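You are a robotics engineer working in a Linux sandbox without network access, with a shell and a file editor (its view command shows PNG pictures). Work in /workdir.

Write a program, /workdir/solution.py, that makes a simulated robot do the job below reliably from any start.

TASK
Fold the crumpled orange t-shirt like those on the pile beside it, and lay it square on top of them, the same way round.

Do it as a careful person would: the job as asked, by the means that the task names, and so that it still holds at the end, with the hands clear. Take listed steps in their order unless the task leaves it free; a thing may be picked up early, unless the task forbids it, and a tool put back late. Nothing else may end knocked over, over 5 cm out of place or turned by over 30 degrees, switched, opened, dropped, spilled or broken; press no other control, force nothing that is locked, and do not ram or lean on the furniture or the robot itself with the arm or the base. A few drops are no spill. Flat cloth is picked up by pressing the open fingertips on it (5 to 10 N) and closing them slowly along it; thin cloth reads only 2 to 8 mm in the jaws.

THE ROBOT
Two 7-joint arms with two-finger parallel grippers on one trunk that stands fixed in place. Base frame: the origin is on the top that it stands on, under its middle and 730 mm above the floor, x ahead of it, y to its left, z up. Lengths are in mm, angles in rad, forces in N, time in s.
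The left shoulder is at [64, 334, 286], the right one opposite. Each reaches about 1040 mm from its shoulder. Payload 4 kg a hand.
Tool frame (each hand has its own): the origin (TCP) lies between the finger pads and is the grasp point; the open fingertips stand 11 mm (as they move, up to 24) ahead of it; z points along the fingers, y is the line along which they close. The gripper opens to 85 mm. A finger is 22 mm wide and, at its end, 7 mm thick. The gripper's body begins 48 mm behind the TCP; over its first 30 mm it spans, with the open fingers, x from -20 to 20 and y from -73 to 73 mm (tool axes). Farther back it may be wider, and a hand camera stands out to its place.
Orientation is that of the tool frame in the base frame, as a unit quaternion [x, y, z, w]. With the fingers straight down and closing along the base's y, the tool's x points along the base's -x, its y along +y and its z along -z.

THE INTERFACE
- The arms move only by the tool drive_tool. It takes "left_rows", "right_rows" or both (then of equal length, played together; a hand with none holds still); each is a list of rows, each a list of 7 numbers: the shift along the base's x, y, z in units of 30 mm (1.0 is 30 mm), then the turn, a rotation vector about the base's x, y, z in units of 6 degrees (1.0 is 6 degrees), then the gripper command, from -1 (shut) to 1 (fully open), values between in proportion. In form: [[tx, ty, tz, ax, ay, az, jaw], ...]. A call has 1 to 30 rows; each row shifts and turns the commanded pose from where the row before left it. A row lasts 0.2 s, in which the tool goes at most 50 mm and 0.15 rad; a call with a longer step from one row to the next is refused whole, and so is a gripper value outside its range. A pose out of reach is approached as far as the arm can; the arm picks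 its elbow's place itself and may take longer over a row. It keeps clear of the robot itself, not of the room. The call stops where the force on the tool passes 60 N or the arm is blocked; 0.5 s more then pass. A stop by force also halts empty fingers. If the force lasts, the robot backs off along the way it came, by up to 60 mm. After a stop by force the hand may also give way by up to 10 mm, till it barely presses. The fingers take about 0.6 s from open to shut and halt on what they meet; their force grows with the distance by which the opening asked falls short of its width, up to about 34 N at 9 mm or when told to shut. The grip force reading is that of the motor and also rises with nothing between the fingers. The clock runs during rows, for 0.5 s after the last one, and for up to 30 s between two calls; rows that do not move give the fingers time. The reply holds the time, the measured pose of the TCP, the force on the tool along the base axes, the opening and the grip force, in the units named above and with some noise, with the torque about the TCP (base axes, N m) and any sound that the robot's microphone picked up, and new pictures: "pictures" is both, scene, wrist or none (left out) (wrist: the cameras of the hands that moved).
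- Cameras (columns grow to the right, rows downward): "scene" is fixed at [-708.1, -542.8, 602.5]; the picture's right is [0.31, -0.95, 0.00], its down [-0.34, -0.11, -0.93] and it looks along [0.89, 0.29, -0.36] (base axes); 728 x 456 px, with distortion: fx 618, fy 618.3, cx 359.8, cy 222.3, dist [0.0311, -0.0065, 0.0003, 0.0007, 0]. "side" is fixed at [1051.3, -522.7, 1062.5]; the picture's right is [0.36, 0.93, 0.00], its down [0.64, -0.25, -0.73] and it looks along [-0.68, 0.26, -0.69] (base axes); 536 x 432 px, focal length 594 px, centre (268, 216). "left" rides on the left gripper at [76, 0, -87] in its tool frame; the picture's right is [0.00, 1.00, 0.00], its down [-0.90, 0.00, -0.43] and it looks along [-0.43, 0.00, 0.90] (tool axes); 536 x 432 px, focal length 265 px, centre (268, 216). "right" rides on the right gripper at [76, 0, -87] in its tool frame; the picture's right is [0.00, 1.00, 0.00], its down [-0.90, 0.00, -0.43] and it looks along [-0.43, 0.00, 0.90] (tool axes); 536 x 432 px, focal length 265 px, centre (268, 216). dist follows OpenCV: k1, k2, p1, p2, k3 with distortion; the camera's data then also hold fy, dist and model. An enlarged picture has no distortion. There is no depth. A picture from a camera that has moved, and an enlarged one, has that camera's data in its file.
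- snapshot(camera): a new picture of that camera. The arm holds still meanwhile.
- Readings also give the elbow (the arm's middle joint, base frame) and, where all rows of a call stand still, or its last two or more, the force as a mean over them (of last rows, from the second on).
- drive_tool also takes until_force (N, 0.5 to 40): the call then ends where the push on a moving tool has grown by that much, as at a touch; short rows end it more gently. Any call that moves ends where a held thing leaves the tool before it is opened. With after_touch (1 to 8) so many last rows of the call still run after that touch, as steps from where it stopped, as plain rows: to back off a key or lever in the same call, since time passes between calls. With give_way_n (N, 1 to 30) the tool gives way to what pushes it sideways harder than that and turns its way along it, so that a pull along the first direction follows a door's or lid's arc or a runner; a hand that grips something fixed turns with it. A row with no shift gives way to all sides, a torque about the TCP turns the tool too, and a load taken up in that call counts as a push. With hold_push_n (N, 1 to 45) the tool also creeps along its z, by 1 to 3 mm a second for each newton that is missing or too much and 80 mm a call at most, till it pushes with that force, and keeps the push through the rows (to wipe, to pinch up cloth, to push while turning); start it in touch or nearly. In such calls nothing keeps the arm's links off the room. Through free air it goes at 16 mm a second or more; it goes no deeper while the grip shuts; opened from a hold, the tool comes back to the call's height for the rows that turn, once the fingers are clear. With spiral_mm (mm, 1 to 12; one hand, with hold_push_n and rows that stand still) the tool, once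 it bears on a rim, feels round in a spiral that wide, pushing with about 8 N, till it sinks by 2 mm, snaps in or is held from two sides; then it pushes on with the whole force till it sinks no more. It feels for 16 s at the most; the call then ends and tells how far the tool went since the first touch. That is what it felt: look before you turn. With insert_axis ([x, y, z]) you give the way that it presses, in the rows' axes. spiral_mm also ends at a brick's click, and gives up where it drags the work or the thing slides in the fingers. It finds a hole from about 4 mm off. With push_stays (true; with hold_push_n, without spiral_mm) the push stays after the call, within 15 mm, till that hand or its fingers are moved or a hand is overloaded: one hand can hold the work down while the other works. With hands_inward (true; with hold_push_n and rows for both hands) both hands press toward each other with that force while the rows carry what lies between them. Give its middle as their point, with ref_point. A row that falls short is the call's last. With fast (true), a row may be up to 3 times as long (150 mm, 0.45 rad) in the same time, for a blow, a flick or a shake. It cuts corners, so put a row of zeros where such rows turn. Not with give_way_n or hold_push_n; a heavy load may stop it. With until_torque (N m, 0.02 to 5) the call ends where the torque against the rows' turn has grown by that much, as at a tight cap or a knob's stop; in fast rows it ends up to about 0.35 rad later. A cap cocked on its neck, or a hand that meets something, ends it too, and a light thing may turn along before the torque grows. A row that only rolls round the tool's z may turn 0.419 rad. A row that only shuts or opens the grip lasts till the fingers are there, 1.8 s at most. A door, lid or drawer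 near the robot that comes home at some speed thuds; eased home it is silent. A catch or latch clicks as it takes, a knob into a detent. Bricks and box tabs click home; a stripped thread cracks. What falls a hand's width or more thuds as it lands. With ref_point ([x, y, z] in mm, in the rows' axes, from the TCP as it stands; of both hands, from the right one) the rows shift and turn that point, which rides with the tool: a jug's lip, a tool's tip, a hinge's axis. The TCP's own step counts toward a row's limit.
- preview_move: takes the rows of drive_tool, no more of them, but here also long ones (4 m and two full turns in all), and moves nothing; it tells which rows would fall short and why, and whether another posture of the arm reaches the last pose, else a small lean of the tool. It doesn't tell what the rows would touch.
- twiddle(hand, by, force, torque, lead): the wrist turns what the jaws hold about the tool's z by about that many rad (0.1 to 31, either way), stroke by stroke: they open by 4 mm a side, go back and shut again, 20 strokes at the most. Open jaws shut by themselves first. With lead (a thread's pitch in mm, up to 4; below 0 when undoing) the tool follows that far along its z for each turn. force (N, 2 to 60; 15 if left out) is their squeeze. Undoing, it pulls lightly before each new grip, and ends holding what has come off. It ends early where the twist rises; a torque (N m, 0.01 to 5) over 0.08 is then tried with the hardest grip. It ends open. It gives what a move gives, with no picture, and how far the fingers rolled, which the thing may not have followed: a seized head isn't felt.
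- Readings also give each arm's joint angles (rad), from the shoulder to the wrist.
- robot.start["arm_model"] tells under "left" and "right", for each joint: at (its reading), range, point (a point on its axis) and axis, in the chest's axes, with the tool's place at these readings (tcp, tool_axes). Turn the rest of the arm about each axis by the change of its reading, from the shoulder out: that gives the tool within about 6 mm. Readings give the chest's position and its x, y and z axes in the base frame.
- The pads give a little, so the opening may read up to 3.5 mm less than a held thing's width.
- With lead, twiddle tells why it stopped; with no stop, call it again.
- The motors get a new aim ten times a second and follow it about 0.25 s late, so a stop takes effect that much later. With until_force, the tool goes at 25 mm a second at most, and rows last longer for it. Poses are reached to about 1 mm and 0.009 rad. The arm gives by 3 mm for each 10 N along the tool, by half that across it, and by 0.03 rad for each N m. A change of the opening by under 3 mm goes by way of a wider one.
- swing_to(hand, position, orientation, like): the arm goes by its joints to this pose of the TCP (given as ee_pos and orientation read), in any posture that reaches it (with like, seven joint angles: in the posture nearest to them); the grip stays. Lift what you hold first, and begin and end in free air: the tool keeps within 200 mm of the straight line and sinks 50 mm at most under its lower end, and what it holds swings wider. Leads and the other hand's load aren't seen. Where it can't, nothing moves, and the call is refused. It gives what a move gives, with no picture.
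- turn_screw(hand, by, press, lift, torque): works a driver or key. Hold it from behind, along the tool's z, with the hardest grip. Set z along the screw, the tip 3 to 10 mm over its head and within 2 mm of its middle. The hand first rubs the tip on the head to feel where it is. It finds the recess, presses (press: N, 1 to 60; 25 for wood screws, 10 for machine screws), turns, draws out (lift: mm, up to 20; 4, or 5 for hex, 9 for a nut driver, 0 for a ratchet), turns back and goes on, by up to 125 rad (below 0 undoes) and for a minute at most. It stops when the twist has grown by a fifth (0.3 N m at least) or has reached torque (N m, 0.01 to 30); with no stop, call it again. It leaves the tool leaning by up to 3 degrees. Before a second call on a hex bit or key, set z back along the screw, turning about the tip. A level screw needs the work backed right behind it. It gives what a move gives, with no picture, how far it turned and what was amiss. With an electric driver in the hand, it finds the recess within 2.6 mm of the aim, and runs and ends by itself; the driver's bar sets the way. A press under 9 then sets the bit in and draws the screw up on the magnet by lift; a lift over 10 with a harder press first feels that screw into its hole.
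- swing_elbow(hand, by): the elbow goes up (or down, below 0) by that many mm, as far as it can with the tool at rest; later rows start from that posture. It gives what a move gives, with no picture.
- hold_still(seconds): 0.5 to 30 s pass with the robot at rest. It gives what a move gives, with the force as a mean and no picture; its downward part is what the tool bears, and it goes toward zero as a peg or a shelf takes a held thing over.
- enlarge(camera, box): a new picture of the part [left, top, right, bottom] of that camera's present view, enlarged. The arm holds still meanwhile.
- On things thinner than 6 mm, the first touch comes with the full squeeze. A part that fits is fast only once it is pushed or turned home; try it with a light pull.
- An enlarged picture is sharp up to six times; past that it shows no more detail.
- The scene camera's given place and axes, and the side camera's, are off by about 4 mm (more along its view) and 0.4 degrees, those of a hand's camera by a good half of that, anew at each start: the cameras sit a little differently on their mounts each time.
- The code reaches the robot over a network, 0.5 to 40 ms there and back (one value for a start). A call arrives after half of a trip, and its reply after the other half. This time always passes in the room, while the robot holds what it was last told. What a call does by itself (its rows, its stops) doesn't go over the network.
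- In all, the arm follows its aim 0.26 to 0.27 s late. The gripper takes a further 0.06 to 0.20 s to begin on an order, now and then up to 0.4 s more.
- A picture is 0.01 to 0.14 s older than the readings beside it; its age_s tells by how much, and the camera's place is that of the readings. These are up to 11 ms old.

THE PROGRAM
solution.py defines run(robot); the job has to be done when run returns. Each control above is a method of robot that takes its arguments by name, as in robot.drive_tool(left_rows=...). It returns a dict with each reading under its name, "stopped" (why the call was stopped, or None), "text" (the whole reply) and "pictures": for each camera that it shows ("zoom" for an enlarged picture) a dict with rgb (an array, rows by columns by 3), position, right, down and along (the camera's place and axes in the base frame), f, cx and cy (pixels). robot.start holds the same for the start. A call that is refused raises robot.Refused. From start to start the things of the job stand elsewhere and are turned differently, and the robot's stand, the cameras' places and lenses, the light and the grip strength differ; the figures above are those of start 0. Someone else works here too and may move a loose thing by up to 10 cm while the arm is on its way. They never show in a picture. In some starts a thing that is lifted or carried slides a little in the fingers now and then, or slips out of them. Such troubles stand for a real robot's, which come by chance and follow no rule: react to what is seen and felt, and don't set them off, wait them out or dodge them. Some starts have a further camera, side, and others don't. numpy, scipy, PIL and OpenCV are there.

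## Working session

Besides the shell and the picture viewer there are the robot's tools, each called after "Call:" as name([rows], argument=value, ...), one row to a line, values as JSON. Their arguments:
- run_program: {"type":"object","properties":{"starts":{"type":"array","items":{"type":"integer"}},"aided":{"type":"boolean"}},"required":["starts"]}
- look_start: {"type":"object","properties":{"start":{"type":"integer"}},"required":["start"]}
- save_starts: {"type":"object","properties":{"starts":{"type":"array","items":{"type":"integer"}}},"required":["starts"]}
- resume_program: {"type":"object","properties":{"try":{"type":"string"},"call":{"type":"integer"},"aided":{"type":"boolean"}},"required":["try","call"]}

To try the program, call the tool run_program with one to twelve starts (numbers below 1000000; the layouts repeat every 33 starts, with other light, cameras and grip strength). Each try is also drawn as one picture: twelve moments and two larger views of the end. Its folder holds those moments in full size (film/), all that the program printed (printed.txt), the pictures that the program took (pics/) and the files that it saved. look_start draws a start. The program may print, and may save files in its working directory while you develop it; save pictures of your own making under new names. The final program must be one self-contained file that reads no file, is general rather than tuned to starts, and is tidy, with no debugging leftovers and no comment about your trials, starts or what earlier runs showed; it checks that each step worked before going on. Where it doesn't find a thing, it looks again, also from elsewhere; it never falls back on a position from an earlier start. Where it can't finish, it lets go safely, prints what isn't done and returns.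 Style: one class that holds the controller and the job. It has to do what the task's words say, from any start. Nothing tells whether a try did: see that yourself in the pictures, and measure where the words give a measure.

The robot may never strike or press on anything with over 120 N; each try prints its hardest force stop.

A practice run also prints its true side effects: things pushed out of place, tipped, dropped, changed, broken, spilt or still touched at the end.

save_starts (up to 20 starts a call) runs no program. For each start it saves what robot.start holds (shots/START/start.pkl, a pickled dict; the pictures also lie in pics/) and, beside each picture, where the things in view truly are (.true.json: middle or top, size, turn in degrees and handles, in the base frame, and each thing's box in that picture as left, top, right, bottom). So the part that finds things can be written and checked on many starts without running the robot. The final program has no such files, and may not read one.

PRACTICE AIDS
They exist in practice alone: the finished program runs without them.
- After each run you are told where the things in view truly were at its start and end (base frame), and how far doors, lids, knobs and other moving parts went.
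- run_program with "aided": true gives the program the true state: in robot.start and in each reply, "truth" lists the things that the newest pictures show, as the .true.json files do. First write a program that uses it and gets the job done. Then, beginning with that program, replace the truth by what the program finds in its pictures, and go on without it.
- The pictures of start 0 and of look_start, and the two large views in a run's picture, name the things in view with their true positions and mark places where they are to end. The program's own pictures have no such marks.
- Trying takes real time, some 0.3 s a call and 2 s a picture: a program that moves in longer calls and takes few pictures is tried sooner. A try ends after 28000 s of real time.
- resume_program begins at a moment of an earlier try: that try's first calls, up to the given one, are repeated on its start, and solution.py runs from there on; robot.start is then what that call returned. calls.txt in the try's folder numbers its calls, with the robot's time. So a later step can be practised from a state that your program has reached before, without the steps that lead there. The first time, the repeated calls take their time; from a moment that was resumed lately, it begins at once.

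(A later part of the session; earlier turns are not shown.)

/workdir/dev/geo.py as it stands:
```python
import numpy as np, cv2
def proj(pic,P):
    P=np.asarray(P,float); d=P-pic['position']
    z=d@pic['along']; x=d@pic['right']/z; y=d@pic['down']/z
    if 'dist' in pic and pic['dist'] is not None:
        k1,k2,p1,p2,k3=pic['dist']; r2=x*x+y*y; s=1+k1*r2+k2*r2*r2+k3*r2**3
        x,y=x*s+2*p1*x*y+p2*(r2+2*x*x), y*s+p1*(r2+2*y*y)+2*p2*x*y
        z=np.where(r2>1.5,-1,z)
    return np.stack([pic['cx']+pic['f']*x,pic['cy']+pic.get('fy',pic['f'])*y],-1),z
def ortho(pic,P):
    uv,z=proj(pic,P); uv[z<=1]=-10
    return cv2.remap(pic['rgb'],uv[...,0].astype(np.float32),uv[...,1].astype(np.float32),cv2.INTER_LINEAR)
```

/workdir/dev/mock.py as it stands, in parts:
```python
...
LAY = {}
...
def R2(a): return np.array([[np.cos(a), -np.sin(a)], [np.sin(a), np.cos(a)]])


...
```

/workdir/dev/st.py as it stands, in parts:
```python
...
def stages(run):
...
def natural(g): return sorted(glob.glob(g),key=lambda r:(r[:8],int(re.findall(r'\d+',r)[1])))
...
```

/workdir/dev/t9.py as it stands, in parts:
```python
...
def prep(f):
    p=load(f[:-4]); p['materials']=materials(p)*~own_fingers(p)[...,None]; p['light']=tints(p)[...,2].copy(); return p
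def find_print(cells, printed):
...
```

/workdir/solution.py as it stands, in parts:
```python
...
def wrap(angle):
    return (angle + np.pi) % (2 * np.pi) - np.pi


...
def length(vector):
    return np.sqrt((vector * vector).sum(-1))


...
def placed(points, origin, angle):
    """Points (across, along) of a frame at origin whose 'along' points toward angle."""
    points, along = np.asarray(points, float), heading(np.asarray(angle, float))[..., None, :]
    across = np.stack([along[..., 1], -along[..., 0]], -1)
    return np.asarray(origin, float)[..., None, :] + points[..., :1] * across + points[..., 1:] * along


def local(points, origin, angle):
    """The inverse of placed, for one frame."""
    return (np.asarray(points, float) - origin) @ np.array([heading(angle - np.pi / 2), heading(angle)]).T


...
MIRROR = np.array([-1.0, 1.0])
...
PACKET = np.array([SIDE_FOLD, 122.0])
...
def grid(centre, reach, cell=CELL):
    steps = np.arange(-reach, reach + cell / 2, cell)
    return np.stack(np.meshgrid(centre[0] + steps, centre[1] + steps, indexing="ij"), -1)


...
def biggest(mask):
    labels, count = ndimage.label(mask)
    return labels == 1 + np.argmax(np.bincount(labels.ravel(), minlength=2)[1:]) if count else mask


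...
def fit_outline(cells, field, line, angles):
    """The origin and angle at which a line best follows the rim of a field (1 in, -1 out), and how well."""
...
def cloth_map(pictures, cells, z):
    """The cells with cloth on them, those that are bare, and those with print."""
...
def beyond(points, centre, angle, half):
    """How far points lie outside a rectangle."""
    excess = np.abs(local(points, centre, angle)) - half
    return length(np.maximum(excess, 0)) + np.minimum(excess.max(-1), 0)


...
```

```bash
cd /workdir && python3 dev/st.py 'runs/011_*' 'diagonal down' 4 1.5 && cat dev/sh.py dev/mos.py && ls runs/011_start32 runs/011_start32/pics runs/011_start32/film && cat start0/pics/000_scene.true.json 2>/dev/null | head -50
```

```text
# top views of the table from the wrist pictures: sh.py out x0 x1 y0 y1 scale cols files
import sys,numpy as np,cv2,json
sys.path.insert(0,'dev')
from mos import load,ortho,proj
def top(files,x0=-50,x1=-680,y0=370,y1=-370,sc=1.5,z=6):
    X,Y=np.meshgrid(np.arange(x0,x1,-sc),np.arange(y0,y1,-sc),indexing='ij'); P=np.dstack([X,Y,0*X+z]); A=0;W=1e-9
    for f in files:
        p=load(f[:-4]); uv,d=proj(p,P)
        ok=(d>1)&(uv[...,0]>0)&(uv[...,0]<535)&(uv[...,1]>0)&((uv[...,1]<252)|((abs(uv[...,0]-268)<85)&(uv[...,1]<370)))
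        w=ok*(300/np.linalg.norm(P-p['position'],axis=-1))**30; A=A+ortho(p,P)*w[...,None]; W=W+w*1e9/1e9
    W=np.where(W>1.0001e-9,W-1e-9,1) ; return np.clip(A/W[...,None],0,255).astype(np.uint8)
def top(files,x0=-50,x1=-680,y0=370,y1=-370,sc=1.5,z=6):
    X,Y=np.meshgrid(np.arange(x0,x1,-sc),np.arange(y0,y1,-sc),indexing='ij'); P=np.dstack([X,Y,0*X+z]); A=np.zeros(P.shape,np.uint8); B=np.full(X.shape,1e9)
    for f in files:
        p=load(f[:-4]); uv,d=proj(p,P)
        ok=(d>1)&(uv[...,0]>0)&(uv[...,0]<535)&(uv[...,1]>0)&((uv[...,1]<252)|((abs(uv[...,0]-268)<85)&(uv[...,1]<370)))
        r=np.where(ok,np.linalg.norm(P-p['position'],axis=-1),2e9); m=r<B; A[m]=ortho(p,P)[m]; B[m]=r[m]
    return A
def sheet(tiles,cols,out='dev/o.png'):
    while len(tiles)%cols: tiles.append(0*tiles[0])
    cv2.imwrite(out,np.vstack([np.hstack(tiles[i:i+cols]) for i in range(0,len(tiles),cols)])[:,:,::-1])
def shots(run):
    """tag -> wrist pictures and truth just before the SHOT note"""
    import glob,re
    pics=sorted(glob.glob(run+'/pics/*.png'))[4 if glob.glob(run+'/pics/000_side.png') else 3:]; groups={}
    for f in pics: groups.setdefault(f.split('/')[-1][:3],[]).append(f)
    wr=[[f for f in g if 'left' in f or 'right' in f] for g in groups.values()]; wr=[w for w in wr if w]
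    res=[];cur=None;truth=None;k=0
    for l in open(run+'/log.txt'):
        if 'TRUTH' in l: truth=eval(l[l.index('{'):])
        if l.startswith('#') and ("'camera': 'left'" in l or "'camera': 'right'" in l): k+=1
        if l.startswith('#') and 'pictures' in l: pend=True; cur=l
        if l.startswith('SHOT') and cur: res.append((l[5:].strip(),truth)); cur=None
    return wr,res
if __name__=='__main__':
    import glob
    tiles=[]
    for run in sorted(glob.glob(sys.argv[1])):
        wr,res=shots(run)
        for i in map(int,sys.argv[2].split(',')):
            if i>=len(wr): continue
            a=top(wr[i],sc=float(sys.argv[4])); cv2.putText(a,run[5:]+' '+str(i),(4,16),0,.55,(0,255,0),1); tiles.append(a)
    sheet(tiles,int(sys.argv[3]))
import sys,json,glob,numpy as np,cv2
sys.path.insert(0,'dev')
from geo import *
def load(f):
    p={k:(np.array(v) if isinstance(v,list) else v) for k,v in json.load(open(f+'.json')).items()}
    p['rgb']=cv2.imread(f+'.png')[:,:,::-1].copy(); return p
if __name__=='__main__':
  X,Y=np.meshgrid(np.arange(1100,-1000,-4.),np.arange(1000,-1000,-4.),indexing='ij')
  P=np.dstack([X,Y,0*X]); out=[]
  for s in sys.argv[1:]:
    st=[];W=[]
    for f in sorted(glob.glob(f'runs/005_start{s}/pics/00[5-9]*.png')):
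        p=load(f[:-4]); uv,z=proj(p,P)
        ok=(z>1)&(uv[...,0]>0)&(uv[...,0]<535)&(uv[...,1]>0)&((uv[...,1]<250)|((abs(uv[...,0]-268)<85)&(uv[...,1]<330)))
        st.append(np.where(ok[...,None],ortho(p,P),np.nan))
    a=np.nan_to_num(np.nanmedian(st,0)).astype(np.uint8)
    for v in range(-1000,1100,200):
        cv2.line(a,(0,(1100-v)//4),(500,(1100-v)//4),(0,160,0) if v else (255,0,0),1); cv2.line(a,((1000-v)//4,0),((1000-v)//4,525),(0,160,0) if v else (255,0,0),1)
    for y in (330,-330): cv2.circle(a,((1000-y)//4,(1100-60)//4),12,(0,0,255),2); cv2.circle(a,((1000-y)//4,(1100-60)//4),180,(0,0,255),1)
    cv2.putText(a,s,(5,25),0,1,(255,255,0),2); out.append(a)
  while len(out)%4: out.append(0*out[0])
  cv2.imwrite('dev/o.png',np.vstack([np.hstack(out[i:i+4]) for i in range(0,len(out),4)])[:,:,::-1])
runs/011_start32:
calls.txt
film
film.png
log.txt
pics
printed.txt
solution.py

runs/011_start32/film:
00_0s.png
01_15s.png
02_21s.png
03_35s.png
04_37s.png
05_63s.png
06_73s.png
07_88s.png
08_102s.png
09_108s.png
10_117s.png
11_117s.png

runs/011_start32/pics:
000_left.json
000_left.png
000_right.json
000_right.png
000_scene.json
000_scene.png
000_side.json
000_side.png
005_left.json
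005_left.png
005_right.json
005_right.png
006_left.json
006_left.png
006_right.json
006_right.png
007_left.json
007_left.png
007_right.json
007_right.png
009_left.json
009_left.png
009_right.json
009_right.png
010_left.json
010_left.png
010_right.json
010_right.png
015_scene.json
015_scene.png
016_side.json
016_side.png
017_left.json
017_left.png
017_right.json
017_right.png
021_left.json
021_left.png
021_right.json
021_right.png
026_scene.json
026_scene.png
027_side.json
027_side.png
030_left.json
030_left.png
030_right.json
030_right.png
033_left.json
033_left.png
033_right.json
033_right.png
034_scene.json
034_scene.png
035_side.json
035_side.png
036_left.json
036_left.png
036_right.json
036_right.png
037_scene.json
037_scene.png
038_side.json
038_side.png
039_left.json
039_left.png
039_right.json
039_right.png
041_scene.json
041_scene.png
042_side.json
042_side.png
```

View /workdir/dev/o.png

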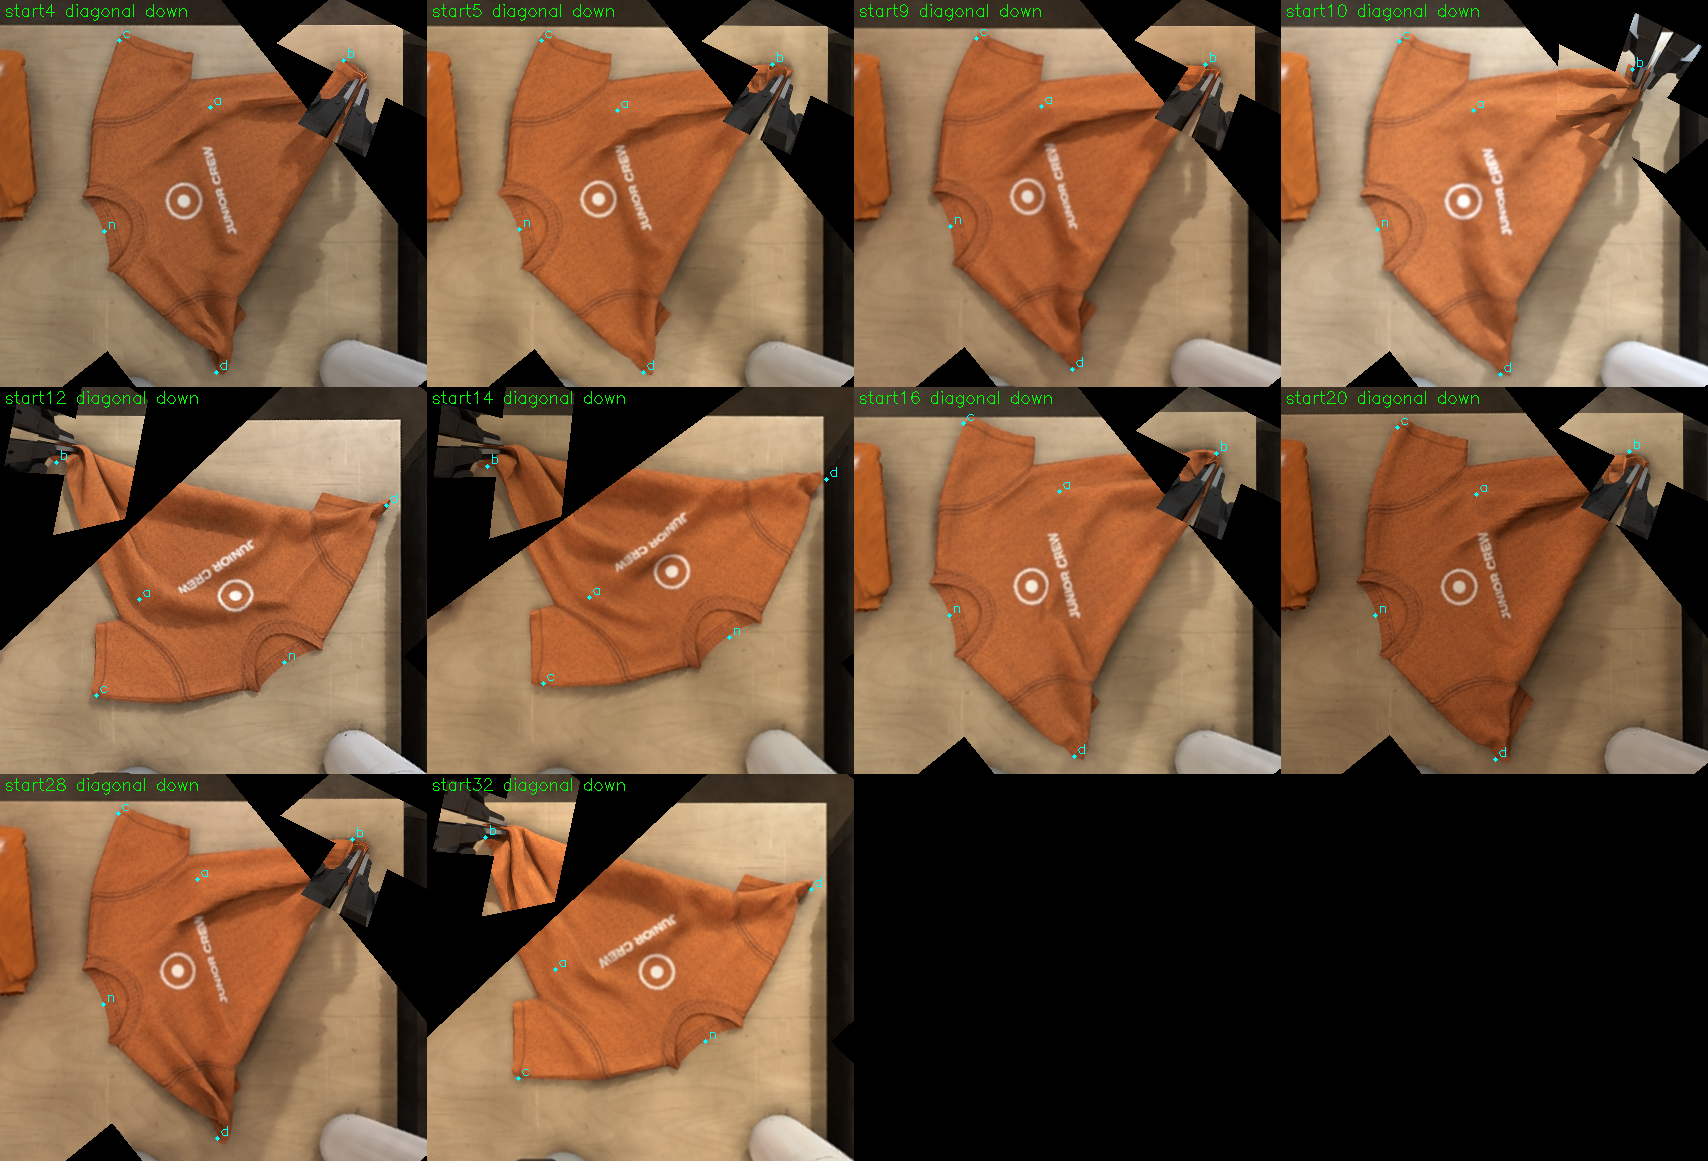

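```bash
cd /workdir && python3 -c "
import cv2,numpy as np
a=[cv2.imread('runs/011_start32/pics/'+n) for n in ('009_left.png','039_left.png')]
b=[cv2.imread('runs/011_start32/pics/'+n) for n in ('041_scene.png','042_side.png')]
top=np.hstack([cv2.resize(x,None,fx=1.5,fy=1.5) for x in a])
bot=np.hstack([cv2.resize(x,(804,520)) for x in b])
cv2.imwrite('dev/o.png',np.vstack([top,bot]))
"; cat runs/011_start32/pics/000_scene.json; cat shots/4/pics/000_scene.true.json; cat runs/011_start32/printed.txt | tail -20
```

```text
{"position": [1033.9, -232.4, 337.6], "right": [0.2513, 0.9679, 0.0], "down": [0.1782, -0.0463, -0.9829], "along": [-0.9514, 0.247, -0.1841], "f": 618.0, "cx": 359.8, "cy": 222.3, "fy": 618.3, "dist": [0.0311, -0.0065, 0.0003, 0.0007, 0], "model": "radial", "age_s": 0.059}{"time_s": 0.0, "things": [{"name": "orange junior crew t-shirt", "centre": [345.0, -110.0, 26.0], "corners": [[375.0, -226.0, 3.0], [494.0, -102.0, 8.0], [316.0, 16.0, 6.0], [211.0, -112.0, 30.0]], "top_z": 80.0, "own_corners": [[324.0, -54.0, 6.0], [370.0, -82.0, 2.0], [311.0, -118.0, 1.0], [491.0, -114.0, 7.0]], "lies_open": 0.2, "neck": [382.0, -151.0, 2.0], "box": [283, 320, 467, 451]}, {"name": "folded orange t-shirt", "centre": [403.0, 247.0, 52.0], "size": [215.0, 244.0, 21.0], "yaw": 90.0, "tilt": 0, "foot_top_z": [41.0, 62.0], "box": [518, 290, 740, 371]}, {"name": "folded orange t-shirt", "centre": [403.0, 246.0, 31.0], "size": [215.0, 244.0, 21.0], "yaw": 91.0, "tilt": 0, "foot_top_z": [19.0, 43.0], "box": [519, 320, 741, 390]}, {"name": "folded orange t-shirt", "centre": [400.0, 254.0, 10.0], "size": [215.0, 244.0, 21.0], "yaw": 89.0, "tilt": 0, "foot_top_z": [-2.0, 22.0], "box": [520, 332, 741, 403]}]}variant 11
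```

View /workdir/dev/o.png

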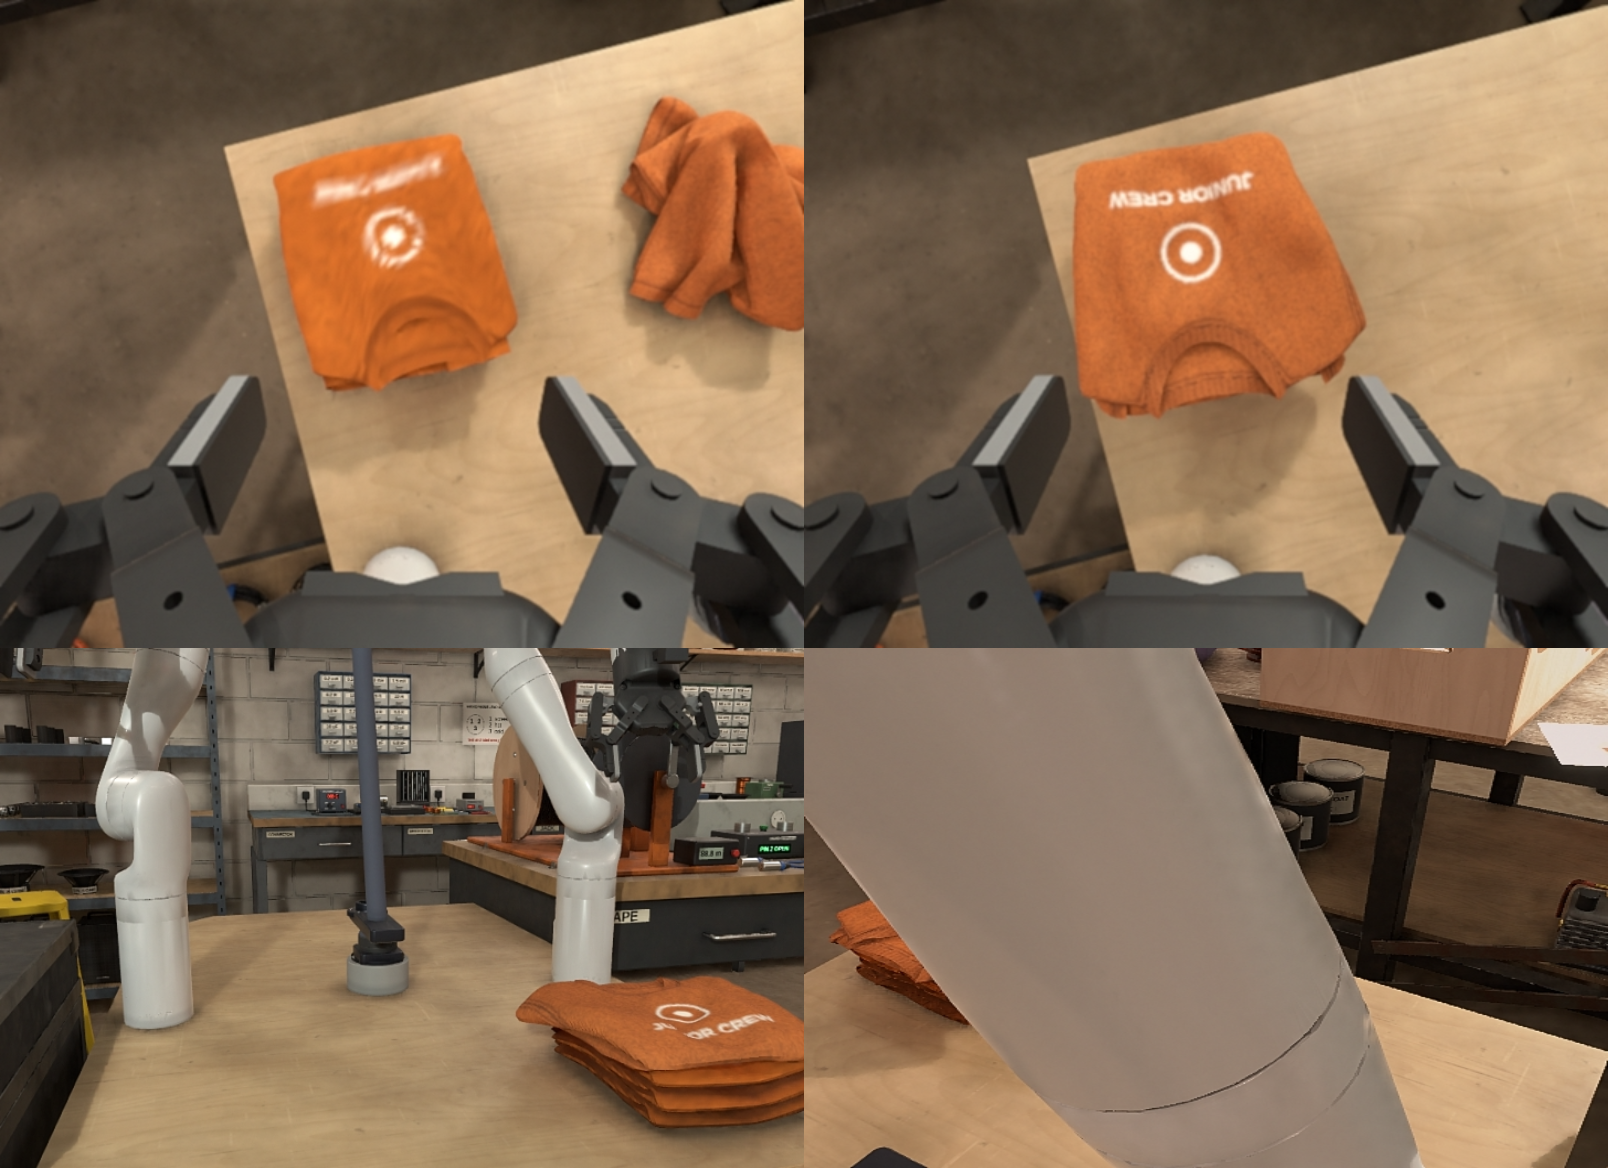

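```bash
cd /workdir && cat > dev/t10.py <<'EOF'
import sys,glob,json,time; sys.path.insert(0,'dev'); sys.path.insert(0,'.')
import numpy as np,cv2
from solution import *
from t9 import prep,find_print
from st import stages,natural
from mock import LAY,R2
np.set_printoptions(precision=2,suppress=True,linewidth=200)
def meet(eyes,points):
    rays=points-eyes; rays/=length(rays)[:,None]
    P=np.eye(3)-rays[:,:,None]*rays[:,None]
    return np.linalg.solve(P.sum(0),(P@eyes[...,None]).sum(0))[:,0]
for run in natural('runs/005_*')+natural('runs/011_*')[:5]:
    s=int(run.split('start')[1]); x,y,a=LAY[s]; a=np.radians(a); pile=(np.array([0,0.])-(x,y))@R2(a); ang=np.pi-a
    fs=[f for f in sorted(glob.glob(run+'/pics/0*.png')) if '/000_' not in f and ('left' in f or 'right' in f)][:10]
    print(run,pile.round()); E=[];Pn=[];W=[]
    for f in fs:
        p=prep(f); cells=grid(pile,200); r=find_print(cells,cloth_map([p],cells,61.)[2])
        if r[2]>0.1:
            print('   ',f[-13:],'eye',local(p['position'][:2],pile,ang).round(),p['position'][2].round(),'emblem',local(r[0],pile,ang).round(1),'ang %.2f score %.2f'%(wrap(r[1]-ang),r[2]),'words',r[3].round(1))
            if r[2]>.3: E.append(p['position']);Pn.append([*r[0],61.]);W.append([*placed([r[3]],r[0],r[1])[0],61.])
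    if len(E)>1:
        for Q in (Pn,W):
            m=meet(np.array(E),np.array(Q)); print('      meet',local(m[:2],pile,ang).round(1),m[2].round(1))
EOF
python3 dev/t10.py
```

```text
runs/005_start0 [425.  -4.]
    /006_left.png eye [ 24. 255.] 615.0 emblem [ -5.9 -26.5] ang 0.01 score 0.48 words [  2.2 -56. ]
    006_right.png eye [-251.  -17.] 611.0 emblem [ -4.  -27.8] ang -0.00 score 0.54 words [  4.9 -54.8]
    /007_left.png eye [-167.  354.] 603.0 emblem [-10.6 -17.7] ang 0.00 score 0.44 words [  6.6 -56.4]
    007_right.png eye [-349.  173.] 603.0 emblem [ -5.8 -22.5] ang -0.01 score 0.55 words [  8.7 -55.1]
      meet [ -5.1 -25.6] 56.6
      meet [ -1.3 -79.1] 61.8
runs/005_start1 [322. 672.]
    /005_left.png eye [-160.  130.] 614.0 emblem [ -8.8 -24.7] ang -0.01 score 0.41 words [  4.9 -54.6]
runs/005_start2 [303. 248.]
    /006_left.png eye [-56.  41.] 614.0 emblem [-10.4 -22.9] ang -0.00 score 0.48 words [  5.6 -54.2]
    006_right.png eye [-440.   40.] 615.0 emblem [-14.6 -24.6] ang -0.00 score 0.46 words [ 11.  -54.2]
      meet [ -9.9 -24.5] 54.8
      meet [ -5.1 -77.6] 62.5
runs/005_start3 [ 814. -251.]
    005_right.png eye [-486.  182.] 614.0 emblem [ -7.1 -23.6] ang -0.02 score 0.31 words [ 14. -56.]
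    006_right.png eye [-350.  434.] 615.0 emblem [ -4.9 -15.5] ang -0.01 score 0.27 words [ 10.3 -57. ]
runs/005_start4 [403. 247.]
    /006_left.png eye [-52. 143.] 614.0 emblem [ -4.5 -26.5] ang -0.00 score 0.51 words [  4.8 -55.1]
    006_right.png eye [-439.  143.] 612.0 emblem [ -6.2 -26.2] ang -0.01 score 0.51 words [  9.9 -54.5]
      meet [ -4.3 -27.1] 58.5
      meet [ -0.2 -79.5] 65.4
runs/005_start7 [-148.  203.]
    /007_left.png eye [-201.   74.] 604.0 emblem [ -5.5 -24. ] ang -0.01 score 0.51 words [  5.2 -55.1]
    /008_left.png eye [ 27. -29.] 613.0 emblem [ -6.2 -26.2] ang -0.01 score 0.49 words [  2.  -54.5]
    008_right.png eye [ 28. 434.] 612.0 emblem [ -6.8 -17.5] ang -0.00 score 0.42 words [  3.3 -56.3]
      meet [ -5.8 -25. ] 54.2
      meet [ -2.8 -79.7] 57.7
runs/005_start11 [503. 247.]
    /005_left.png eye [218. 160.] 614.0 emblem [ -2.5 -20.7] ang 0.01 score 0.49 words [  0.8 -55.4]
    /006_left.png eye [-56. 245.] 613.0 emblem [ -4.3 -22.5] ang 0.00 score 0.49 words [  3.6 -55.4]
    006_right.png eye [-440.  244.] 614.0 emblem [-10.5 -21.5] ang -0.01 score 0.42 words [ 10.7 -55.3]
      meet [ -4.8 -24.3] 54.7
      meet [ -0.8 -76.6] 61.7
runs/005_start13 [ 814. -251.]
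    005_right.png eye [-485.  181.] 613.0 emblem [-13.4 -23.3] ang -0.01 score 0.44 words [ 10.7 -55.3]
    006_right.png eye [-351.  434.] 614.0 emblem [-10.6 -19.4] ang -0.00 score 0.42 words [  9.6 -57.3]
      meet [ -5. -27.] 51.5
      meet [  1.9 -81.4] 55.7
runs/005_start15 [ 743. -322.]
    005_right.png eye [-387.  180.] 614.0 emblem [ -4.4 -23.9] ang -0.01 score 0.37 words [ 10.6 -54.8]
    006_right.png eye [-251.  431.] 614.0 emblem [ -8.  -18.6] ang -0.01 score 0.32 words [  9.6 -57.4]
      meet [ -3.9 -24.1] 56.7
      meet [  2.2 -76.9] 62.3
runs/005_start17 [496. -75.]
    /006_left.png eye [ 25. 356.] 615.0 emblem [ -6.4 -19.8] ang -0.00 score 0.37 words [  4.  -56.3]
    006_right.png eye [-249.   83.] 612.0 emblem [ -9.3 -23.5] ang 0.00 score 0.54 words [  6.4 -54.8]
      meet [ -6.6 -24.6] 54.2
      meet [ -2.3 -78.6] 58.6
runs/005_start23 [181. 530.]
runs/005_start24 [389.  31.]
    /006_left.png eye [ 22. 205.] 616.0 emblem [ -8.3 -23.5] ang -0.01 score 0.48 words [  3.3 -55.3]
    006_right.png eye [-249.  -66.] 612.0 emblem [ -5.3 -23. ] ang -0.00 score 0.58 words [  5.2 -54.6]
    /007_left.png eye [-168.  306.] 604.0 emblem [-12.6 -18.7] ang -0.01 score 0.47 words [  5.9 -56.1]
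    007_right.png eye [-350.  125.] 606.0 emblem [ -9.3 -18.9] ang -0.00 score 0.56 words [  6.6 -55.6]
      meet [ -8.4 -21.6] 59.6
      meet [ -4.5 -75.8] 63.2
runs/011_start4 [403. 247.]
    /005_left.png eye [-41.  86.] 611.0 emblem [ -3.6 -27.1] ang -0.00 score 0.52 words [  3.6 -54.4]
    005_right.png eye [-453.   87.] 613.0 emblem [ -7.5 -26.2] ang -0.01 score 0.48 words [ 10.5 -54.7]
    /007_left.png eye [-132.  340.] 603.0 emblem [ -9.6 -24.6] ang -0.00 score 0.48 words [  5.7 -55.9]
    /009_left.png eye [10. 51.] 439.0 emblem [ -4.5 -26.5] ang 0.00 score 0.50 words [  2.9 -54.4]
    /010_left.png eye [174.  50.] 534.0 emblem [ -0.3 -24.7] ang 0.00 score 0.48 words [ -0.1 -54.4]
      meet [ -4.5 -27.5] 55.3
      meet [ -1.2 -80. ] 62.7
runs/011_start5 [403. 247.]
    /005_left.png eye [-41.  87.] 612.0 emblem [ -2.1 -24.6] ang -0.00 score 0.45 words [  5.6 -54.9]
    005_right.png eye [-453.   87.] 613.0 emblem [ -6.8 -27.5] ang -0.01 score 0.48 words [ 10.2 -54.2]
    /007_left.png eye [11. 24.] 441.0 emblem [ -2.5 -23.8] ang 0.00 score 0.47 words [  3.8 -55.1]
    /008_left.png eye [177.  49.] 534.0 emblem [  0.4 -22.1] ang -0.00 score 0.45 words [  1.6 -54.8]
      meet [ -2.2 -25.5] 55.1
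      meet [  2.1 -79. ] 61.9
runs/011_start8 [403. 247.]
    /005_left.png eye [-40.  87.] 612.0 emblem [ -6.2 -23.8] ang -0.01 score 0.52 words [  4.7 -54.2]
    005_right.png eye [-453.   86.] 612.0 emblem [ -8.  -21.5] ang -0.00 score 0.51 words [  8.8 -54.6]
    /007_left.png eye [-131.  338.] 601.0 emblem [ -7.5 -21.2] ang 0.00 score 0.48 words [  5.  -56.4]
      meet [ -6.4 -23. ] 58.9
      meet [ -2.4 -75.9] 64.1
runs/011_start9 [403. 247.]
    /005_left.png eye [-40.  86.] 612.0 emblem [ -5.  -26.2] ang -0.00 score 0.41 words [  5.1 -53.8]
    005_right.png eye [-452.   88.] 612.0 emblem [-12.5 -25.6] ang -0.01 score 0.35 words [ 13.4 -54.2]
    /007_left.png eye [-132.  340.] 598.0 emblem [ -9.3 -20. ] ang -0.01 score 0.40 words [  7.3 -55.8]
    /009_left.png eye [ 8. 53.] 438.0 emblem [ -3.5 -25.5] ang 0.00 score 0.39 words [  3.3 -53.6]
    /010_left.png eye [174.  51.] 537.0 emblem [  0.  -23.8] ang -0.00 score 0.41 words [  2.1 -53.5]
      meet [ -4.6 -27.5] 49.9
      meet [  0.1 -79.5] 58.7
runs/011_start10 [403. 247.]
    /005_left.png eye [-40.  86.] 612.0 emblem [ -7.5 -26.2] ang -0.01 score 0.56 words [  4.1 -54.6]
    005_right.png eye [-454.   86.] 612.0 emblem [-11.8 -25. ] ang -0.01 score 0.59 words [  8.5 -54.5]
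    /007_left.png eye [ 4. 49.] 440.0 emblem [ -5.7 -25. ] ang -0.00 score 0.57 words [  1.3 -54.7]
    /008_left.png eye [175.  50.] 535.0 emblem [ -3.2 -25. ] ang -0.01 score 0.58 words [  0.8 -54.3]
    008_right.png eye [-389.   37.] 492.0 emblem [-13.2 -25. ] ang -0.00 score 0.59 words [  9.7 -54.3]
      meet [ -6.3 -26.6] 53.5
      meet [ -3.7 -79.8] 60.8
```

```bash
cd /workdir && cat > dev/t11.py <<'EOF'
import sys,glob,json,time; sys.path.insert(0,'dev'); sys.path.insert(0,'.')
import numpy as np,cv2
from solution import *
from t9 import prep,find_print
from st import stages,natural
np.set_printoptions(precision=2,suppress=True,linewidth=200)
half=np.array([(225,387),(150,436),(56,481),(28,469)],float)
SH=np.vstack([half,[(0,465)],half[::-1]*MIRROR])
for run in natural('runs/011_*'):
    S=stages(run)
    for tag in ('diagonal down','strip','trail'):
        if tag not in S: continue
        f,tr=S[tag]; ps=[prep(x) for x in f]
        if tag=='diagonal down':
            ps=[max(ps,key=lambda p:p['position'][2])]
        cells=grid((350,-130),400); cloth,bare,printed=cloth_map(ps,cells,4.)
        cloth=biggest(cloth&(beyond(cells,np.array([403,247.]),np.pi,PACKET)>30)); field=cloth*1.-bare
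        t=time.time(); o,a,sc=fit_outline(cells,field,SH,np.arange(-np.pi,np.pi,.13)); t=time.time()-t
        r=find_print(cells,printed&cloth)
        P=np.array(tr['own_corners']+[tr['neck']])[:,:2]
        print(run[5:],tag[:5],'score %.2f t %.2f'%(sc,t),'neck',local(P[4],o,a).round(),'c',local(P[2],o,a).round(),'d',local(P[3],o,a).round(),'emblem',local(r[0],o,a).round(),'dang %.2f match %.2f'%(wrap(r[1]-a),r[2]),(printed&cloth).sum())
EOF
python3 dev/t11.py
```

```text
011_start4 diago score 0.90 t 0.06 neck [ -2. 471.] c [259. 351.] d [-258.  385.] emblem [  0. 342.] dang -0.06 match 0.67 512
011_start4 strip score 0.33 t 0.06 neck [212. 413.] c [116. 449.] d [122. 339.] emblem [ 93. 386.] dang -1.40 match 0.55 878
011_start4 trail score 0.49 t 0.06 neck [ 41. 432.] c [-138.  430.] d [ 93. 471.] emblem [-294.  332.] dang 2.76 match 0.00 0
011_start5 diago score 0.87 t 0.06 neck [ -2. 469.] c [255. 347.] d [-265.  363.] emblem [  3. 343.] dang -0.00 match 0.65 492
011_start5 strip score 0.35 t 0.06 neck [191. 414.] c [ 95. 437.] d [116. 368.] emblem [ 69. 396.] dang -1.43 match 0.53 869
011_start5 trail score 0.60 t 0.06 neck [107. 408.] c [-29. 403.] d [140. 443.] emblem [-269.  422.] dang 2.45 match 0.00 0
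011_start9 diago score 0.85 t 0.06 neck [ -4. 472.] c [252. 347.] d [-265.  364.] emblem [  4. 346.] dang -0.04 match 0.51 457
011_start9 strip score 0.36 t 0.05 neck [249. 343.] c [171. 388.] d [170. 322.] emblem [137. 360.] dang -1.78 match 0.51 715
011_start9 trail score 0.56 t 0.06 neck [112. 431.] c [-28. 429.] d [156. 427.] emblem [-270.  454.] dang 2.38 match 0.00 0
011_start10 diago score 0.89 t 0.05 neck [  0. 473.] c [259. 356.] d [-264.  364.] emblem [  2. 337.] dang -0.09 match 0.67 591
011_start10 strip score 0.36 t 0.05 neck [269. 310.] c [177. 396.] d [173. 314.] emblem [152. 339.] dang -1.80 match 0.48 1007
011_start10 trail score 0.54 t 0.05 neck [128. 401.] c [ 15. 391.] d [169. 444.] emblem [-243.  410.] dang 2.50 match 0.00 0
011_start12 diago score 0.90 t 0.05 neck [  0. 469.] c [259. 349.] d [-260.  363.] emblem [  3. 345.] dang -0.01 match 0.37 467
011_start12 strip score 0.42 t 0.05 neck [255. 264.] c [212. 365.] d [170. 285.] emblem [159. 331.] dang -2.14 match 0.61 841
011_start12 trail score 0.57 t 0.05 neck [-141.  300.] c [  3. 345.] d [-185.  310.] emblem [-263.  384.] dang -2.65 match 0.00 60
011_start14 diago score 0.90 t 0.05 neck [ -6. 473.] c [257. 358.] d [-266.  373.] emblem [  2. 341.] dang -0.00 match 0.50 443
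011_start14 strip score 0.35 t 0.05 neck [222. 412.] c [134. 404.] d [140. 349.] emblem [105. 402.] dang -1.40 match 0.59 925
011_start14 trail score 0.57 t 0.05 neck [-101.  389.] c [ 55. 325.] d [-138.  359.] emblem [-148.  441.] dang -3.05 match 0.00 14
011_start16 diago score 0.89 t 0.05 neck [  1. 470.] c [264. 354.] d [-262.  364.] emblem [  0. 339.] dang -0.06 match 0.58 507
011_start16 strip score 0.40 t 0.05 neck [159. 344.] c [ 79. 440.] d [ 72. 326.] emblem [ 43. 348.] dang -1.64 match 0.50 918
011_start16 trail score 0.51 t 0.05 neck [ 94. 416.] c [-64. 494.] d [154. 428.] emblem [-256.  461.] dang 2.34 match 0.00 0
011_start20 diago score 0.91 t 0.05 neck [ -0. 470.] c [258. 352.] d [-260.  365.] emblem [  3. 337.] dang -0.02 match 0.55 408
011_start20 strip score 0.42 t 0.05 neck [131. 473.] c [ 30. 470.] d [ 70. 396.] emblem [ 28. 424.] dang -1.10 match 0.60 901
011_start20 trail score 0.50 t 0.05 neck [181. 399.] c [ 36. 385.] d [192. 397.] emblem [-219.  479.] dang 2.25 match 0.00 0
011_start28 diago score 0.88 t 0.05 neck [ -3. 471.] c [256. 347.] d [-253.  383.] emblem [  5. 349.] dang -0.06 match 0.55 402
011_start28 strip score 0.34 t 0.05 neck [208. 424.] c [104. 450.] d [128. 379.] emblem [ 97. 400.] dang -1.44 match 0.58 844
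011_start28 trail score 0.52 t 0.05 neck [144. 409.] c [-11. 453.] d [185. 372.] emblem [-208.  493.] dang 2.12 match 0.00 0
011_start32 diago score 0.89 t 0.05 neck [ -1. 471.] c [262. 360.] d [-261.  371.] emblem [  0. 343.] dang -0.04 match 0.58 486
011_start32 strip score 0.43 t 0.05 neck [249. 242.] c [198. 337.] d [152. 268.] emblem [155. 311.] dang -2.06 match 0.44 957
011_start32 trail score 0.52 t 0.05 neck [121. 413.] c [-38. 456.] d [148. 413.] emblem [223. 358.] dang 0.25 match 0.00 196
```

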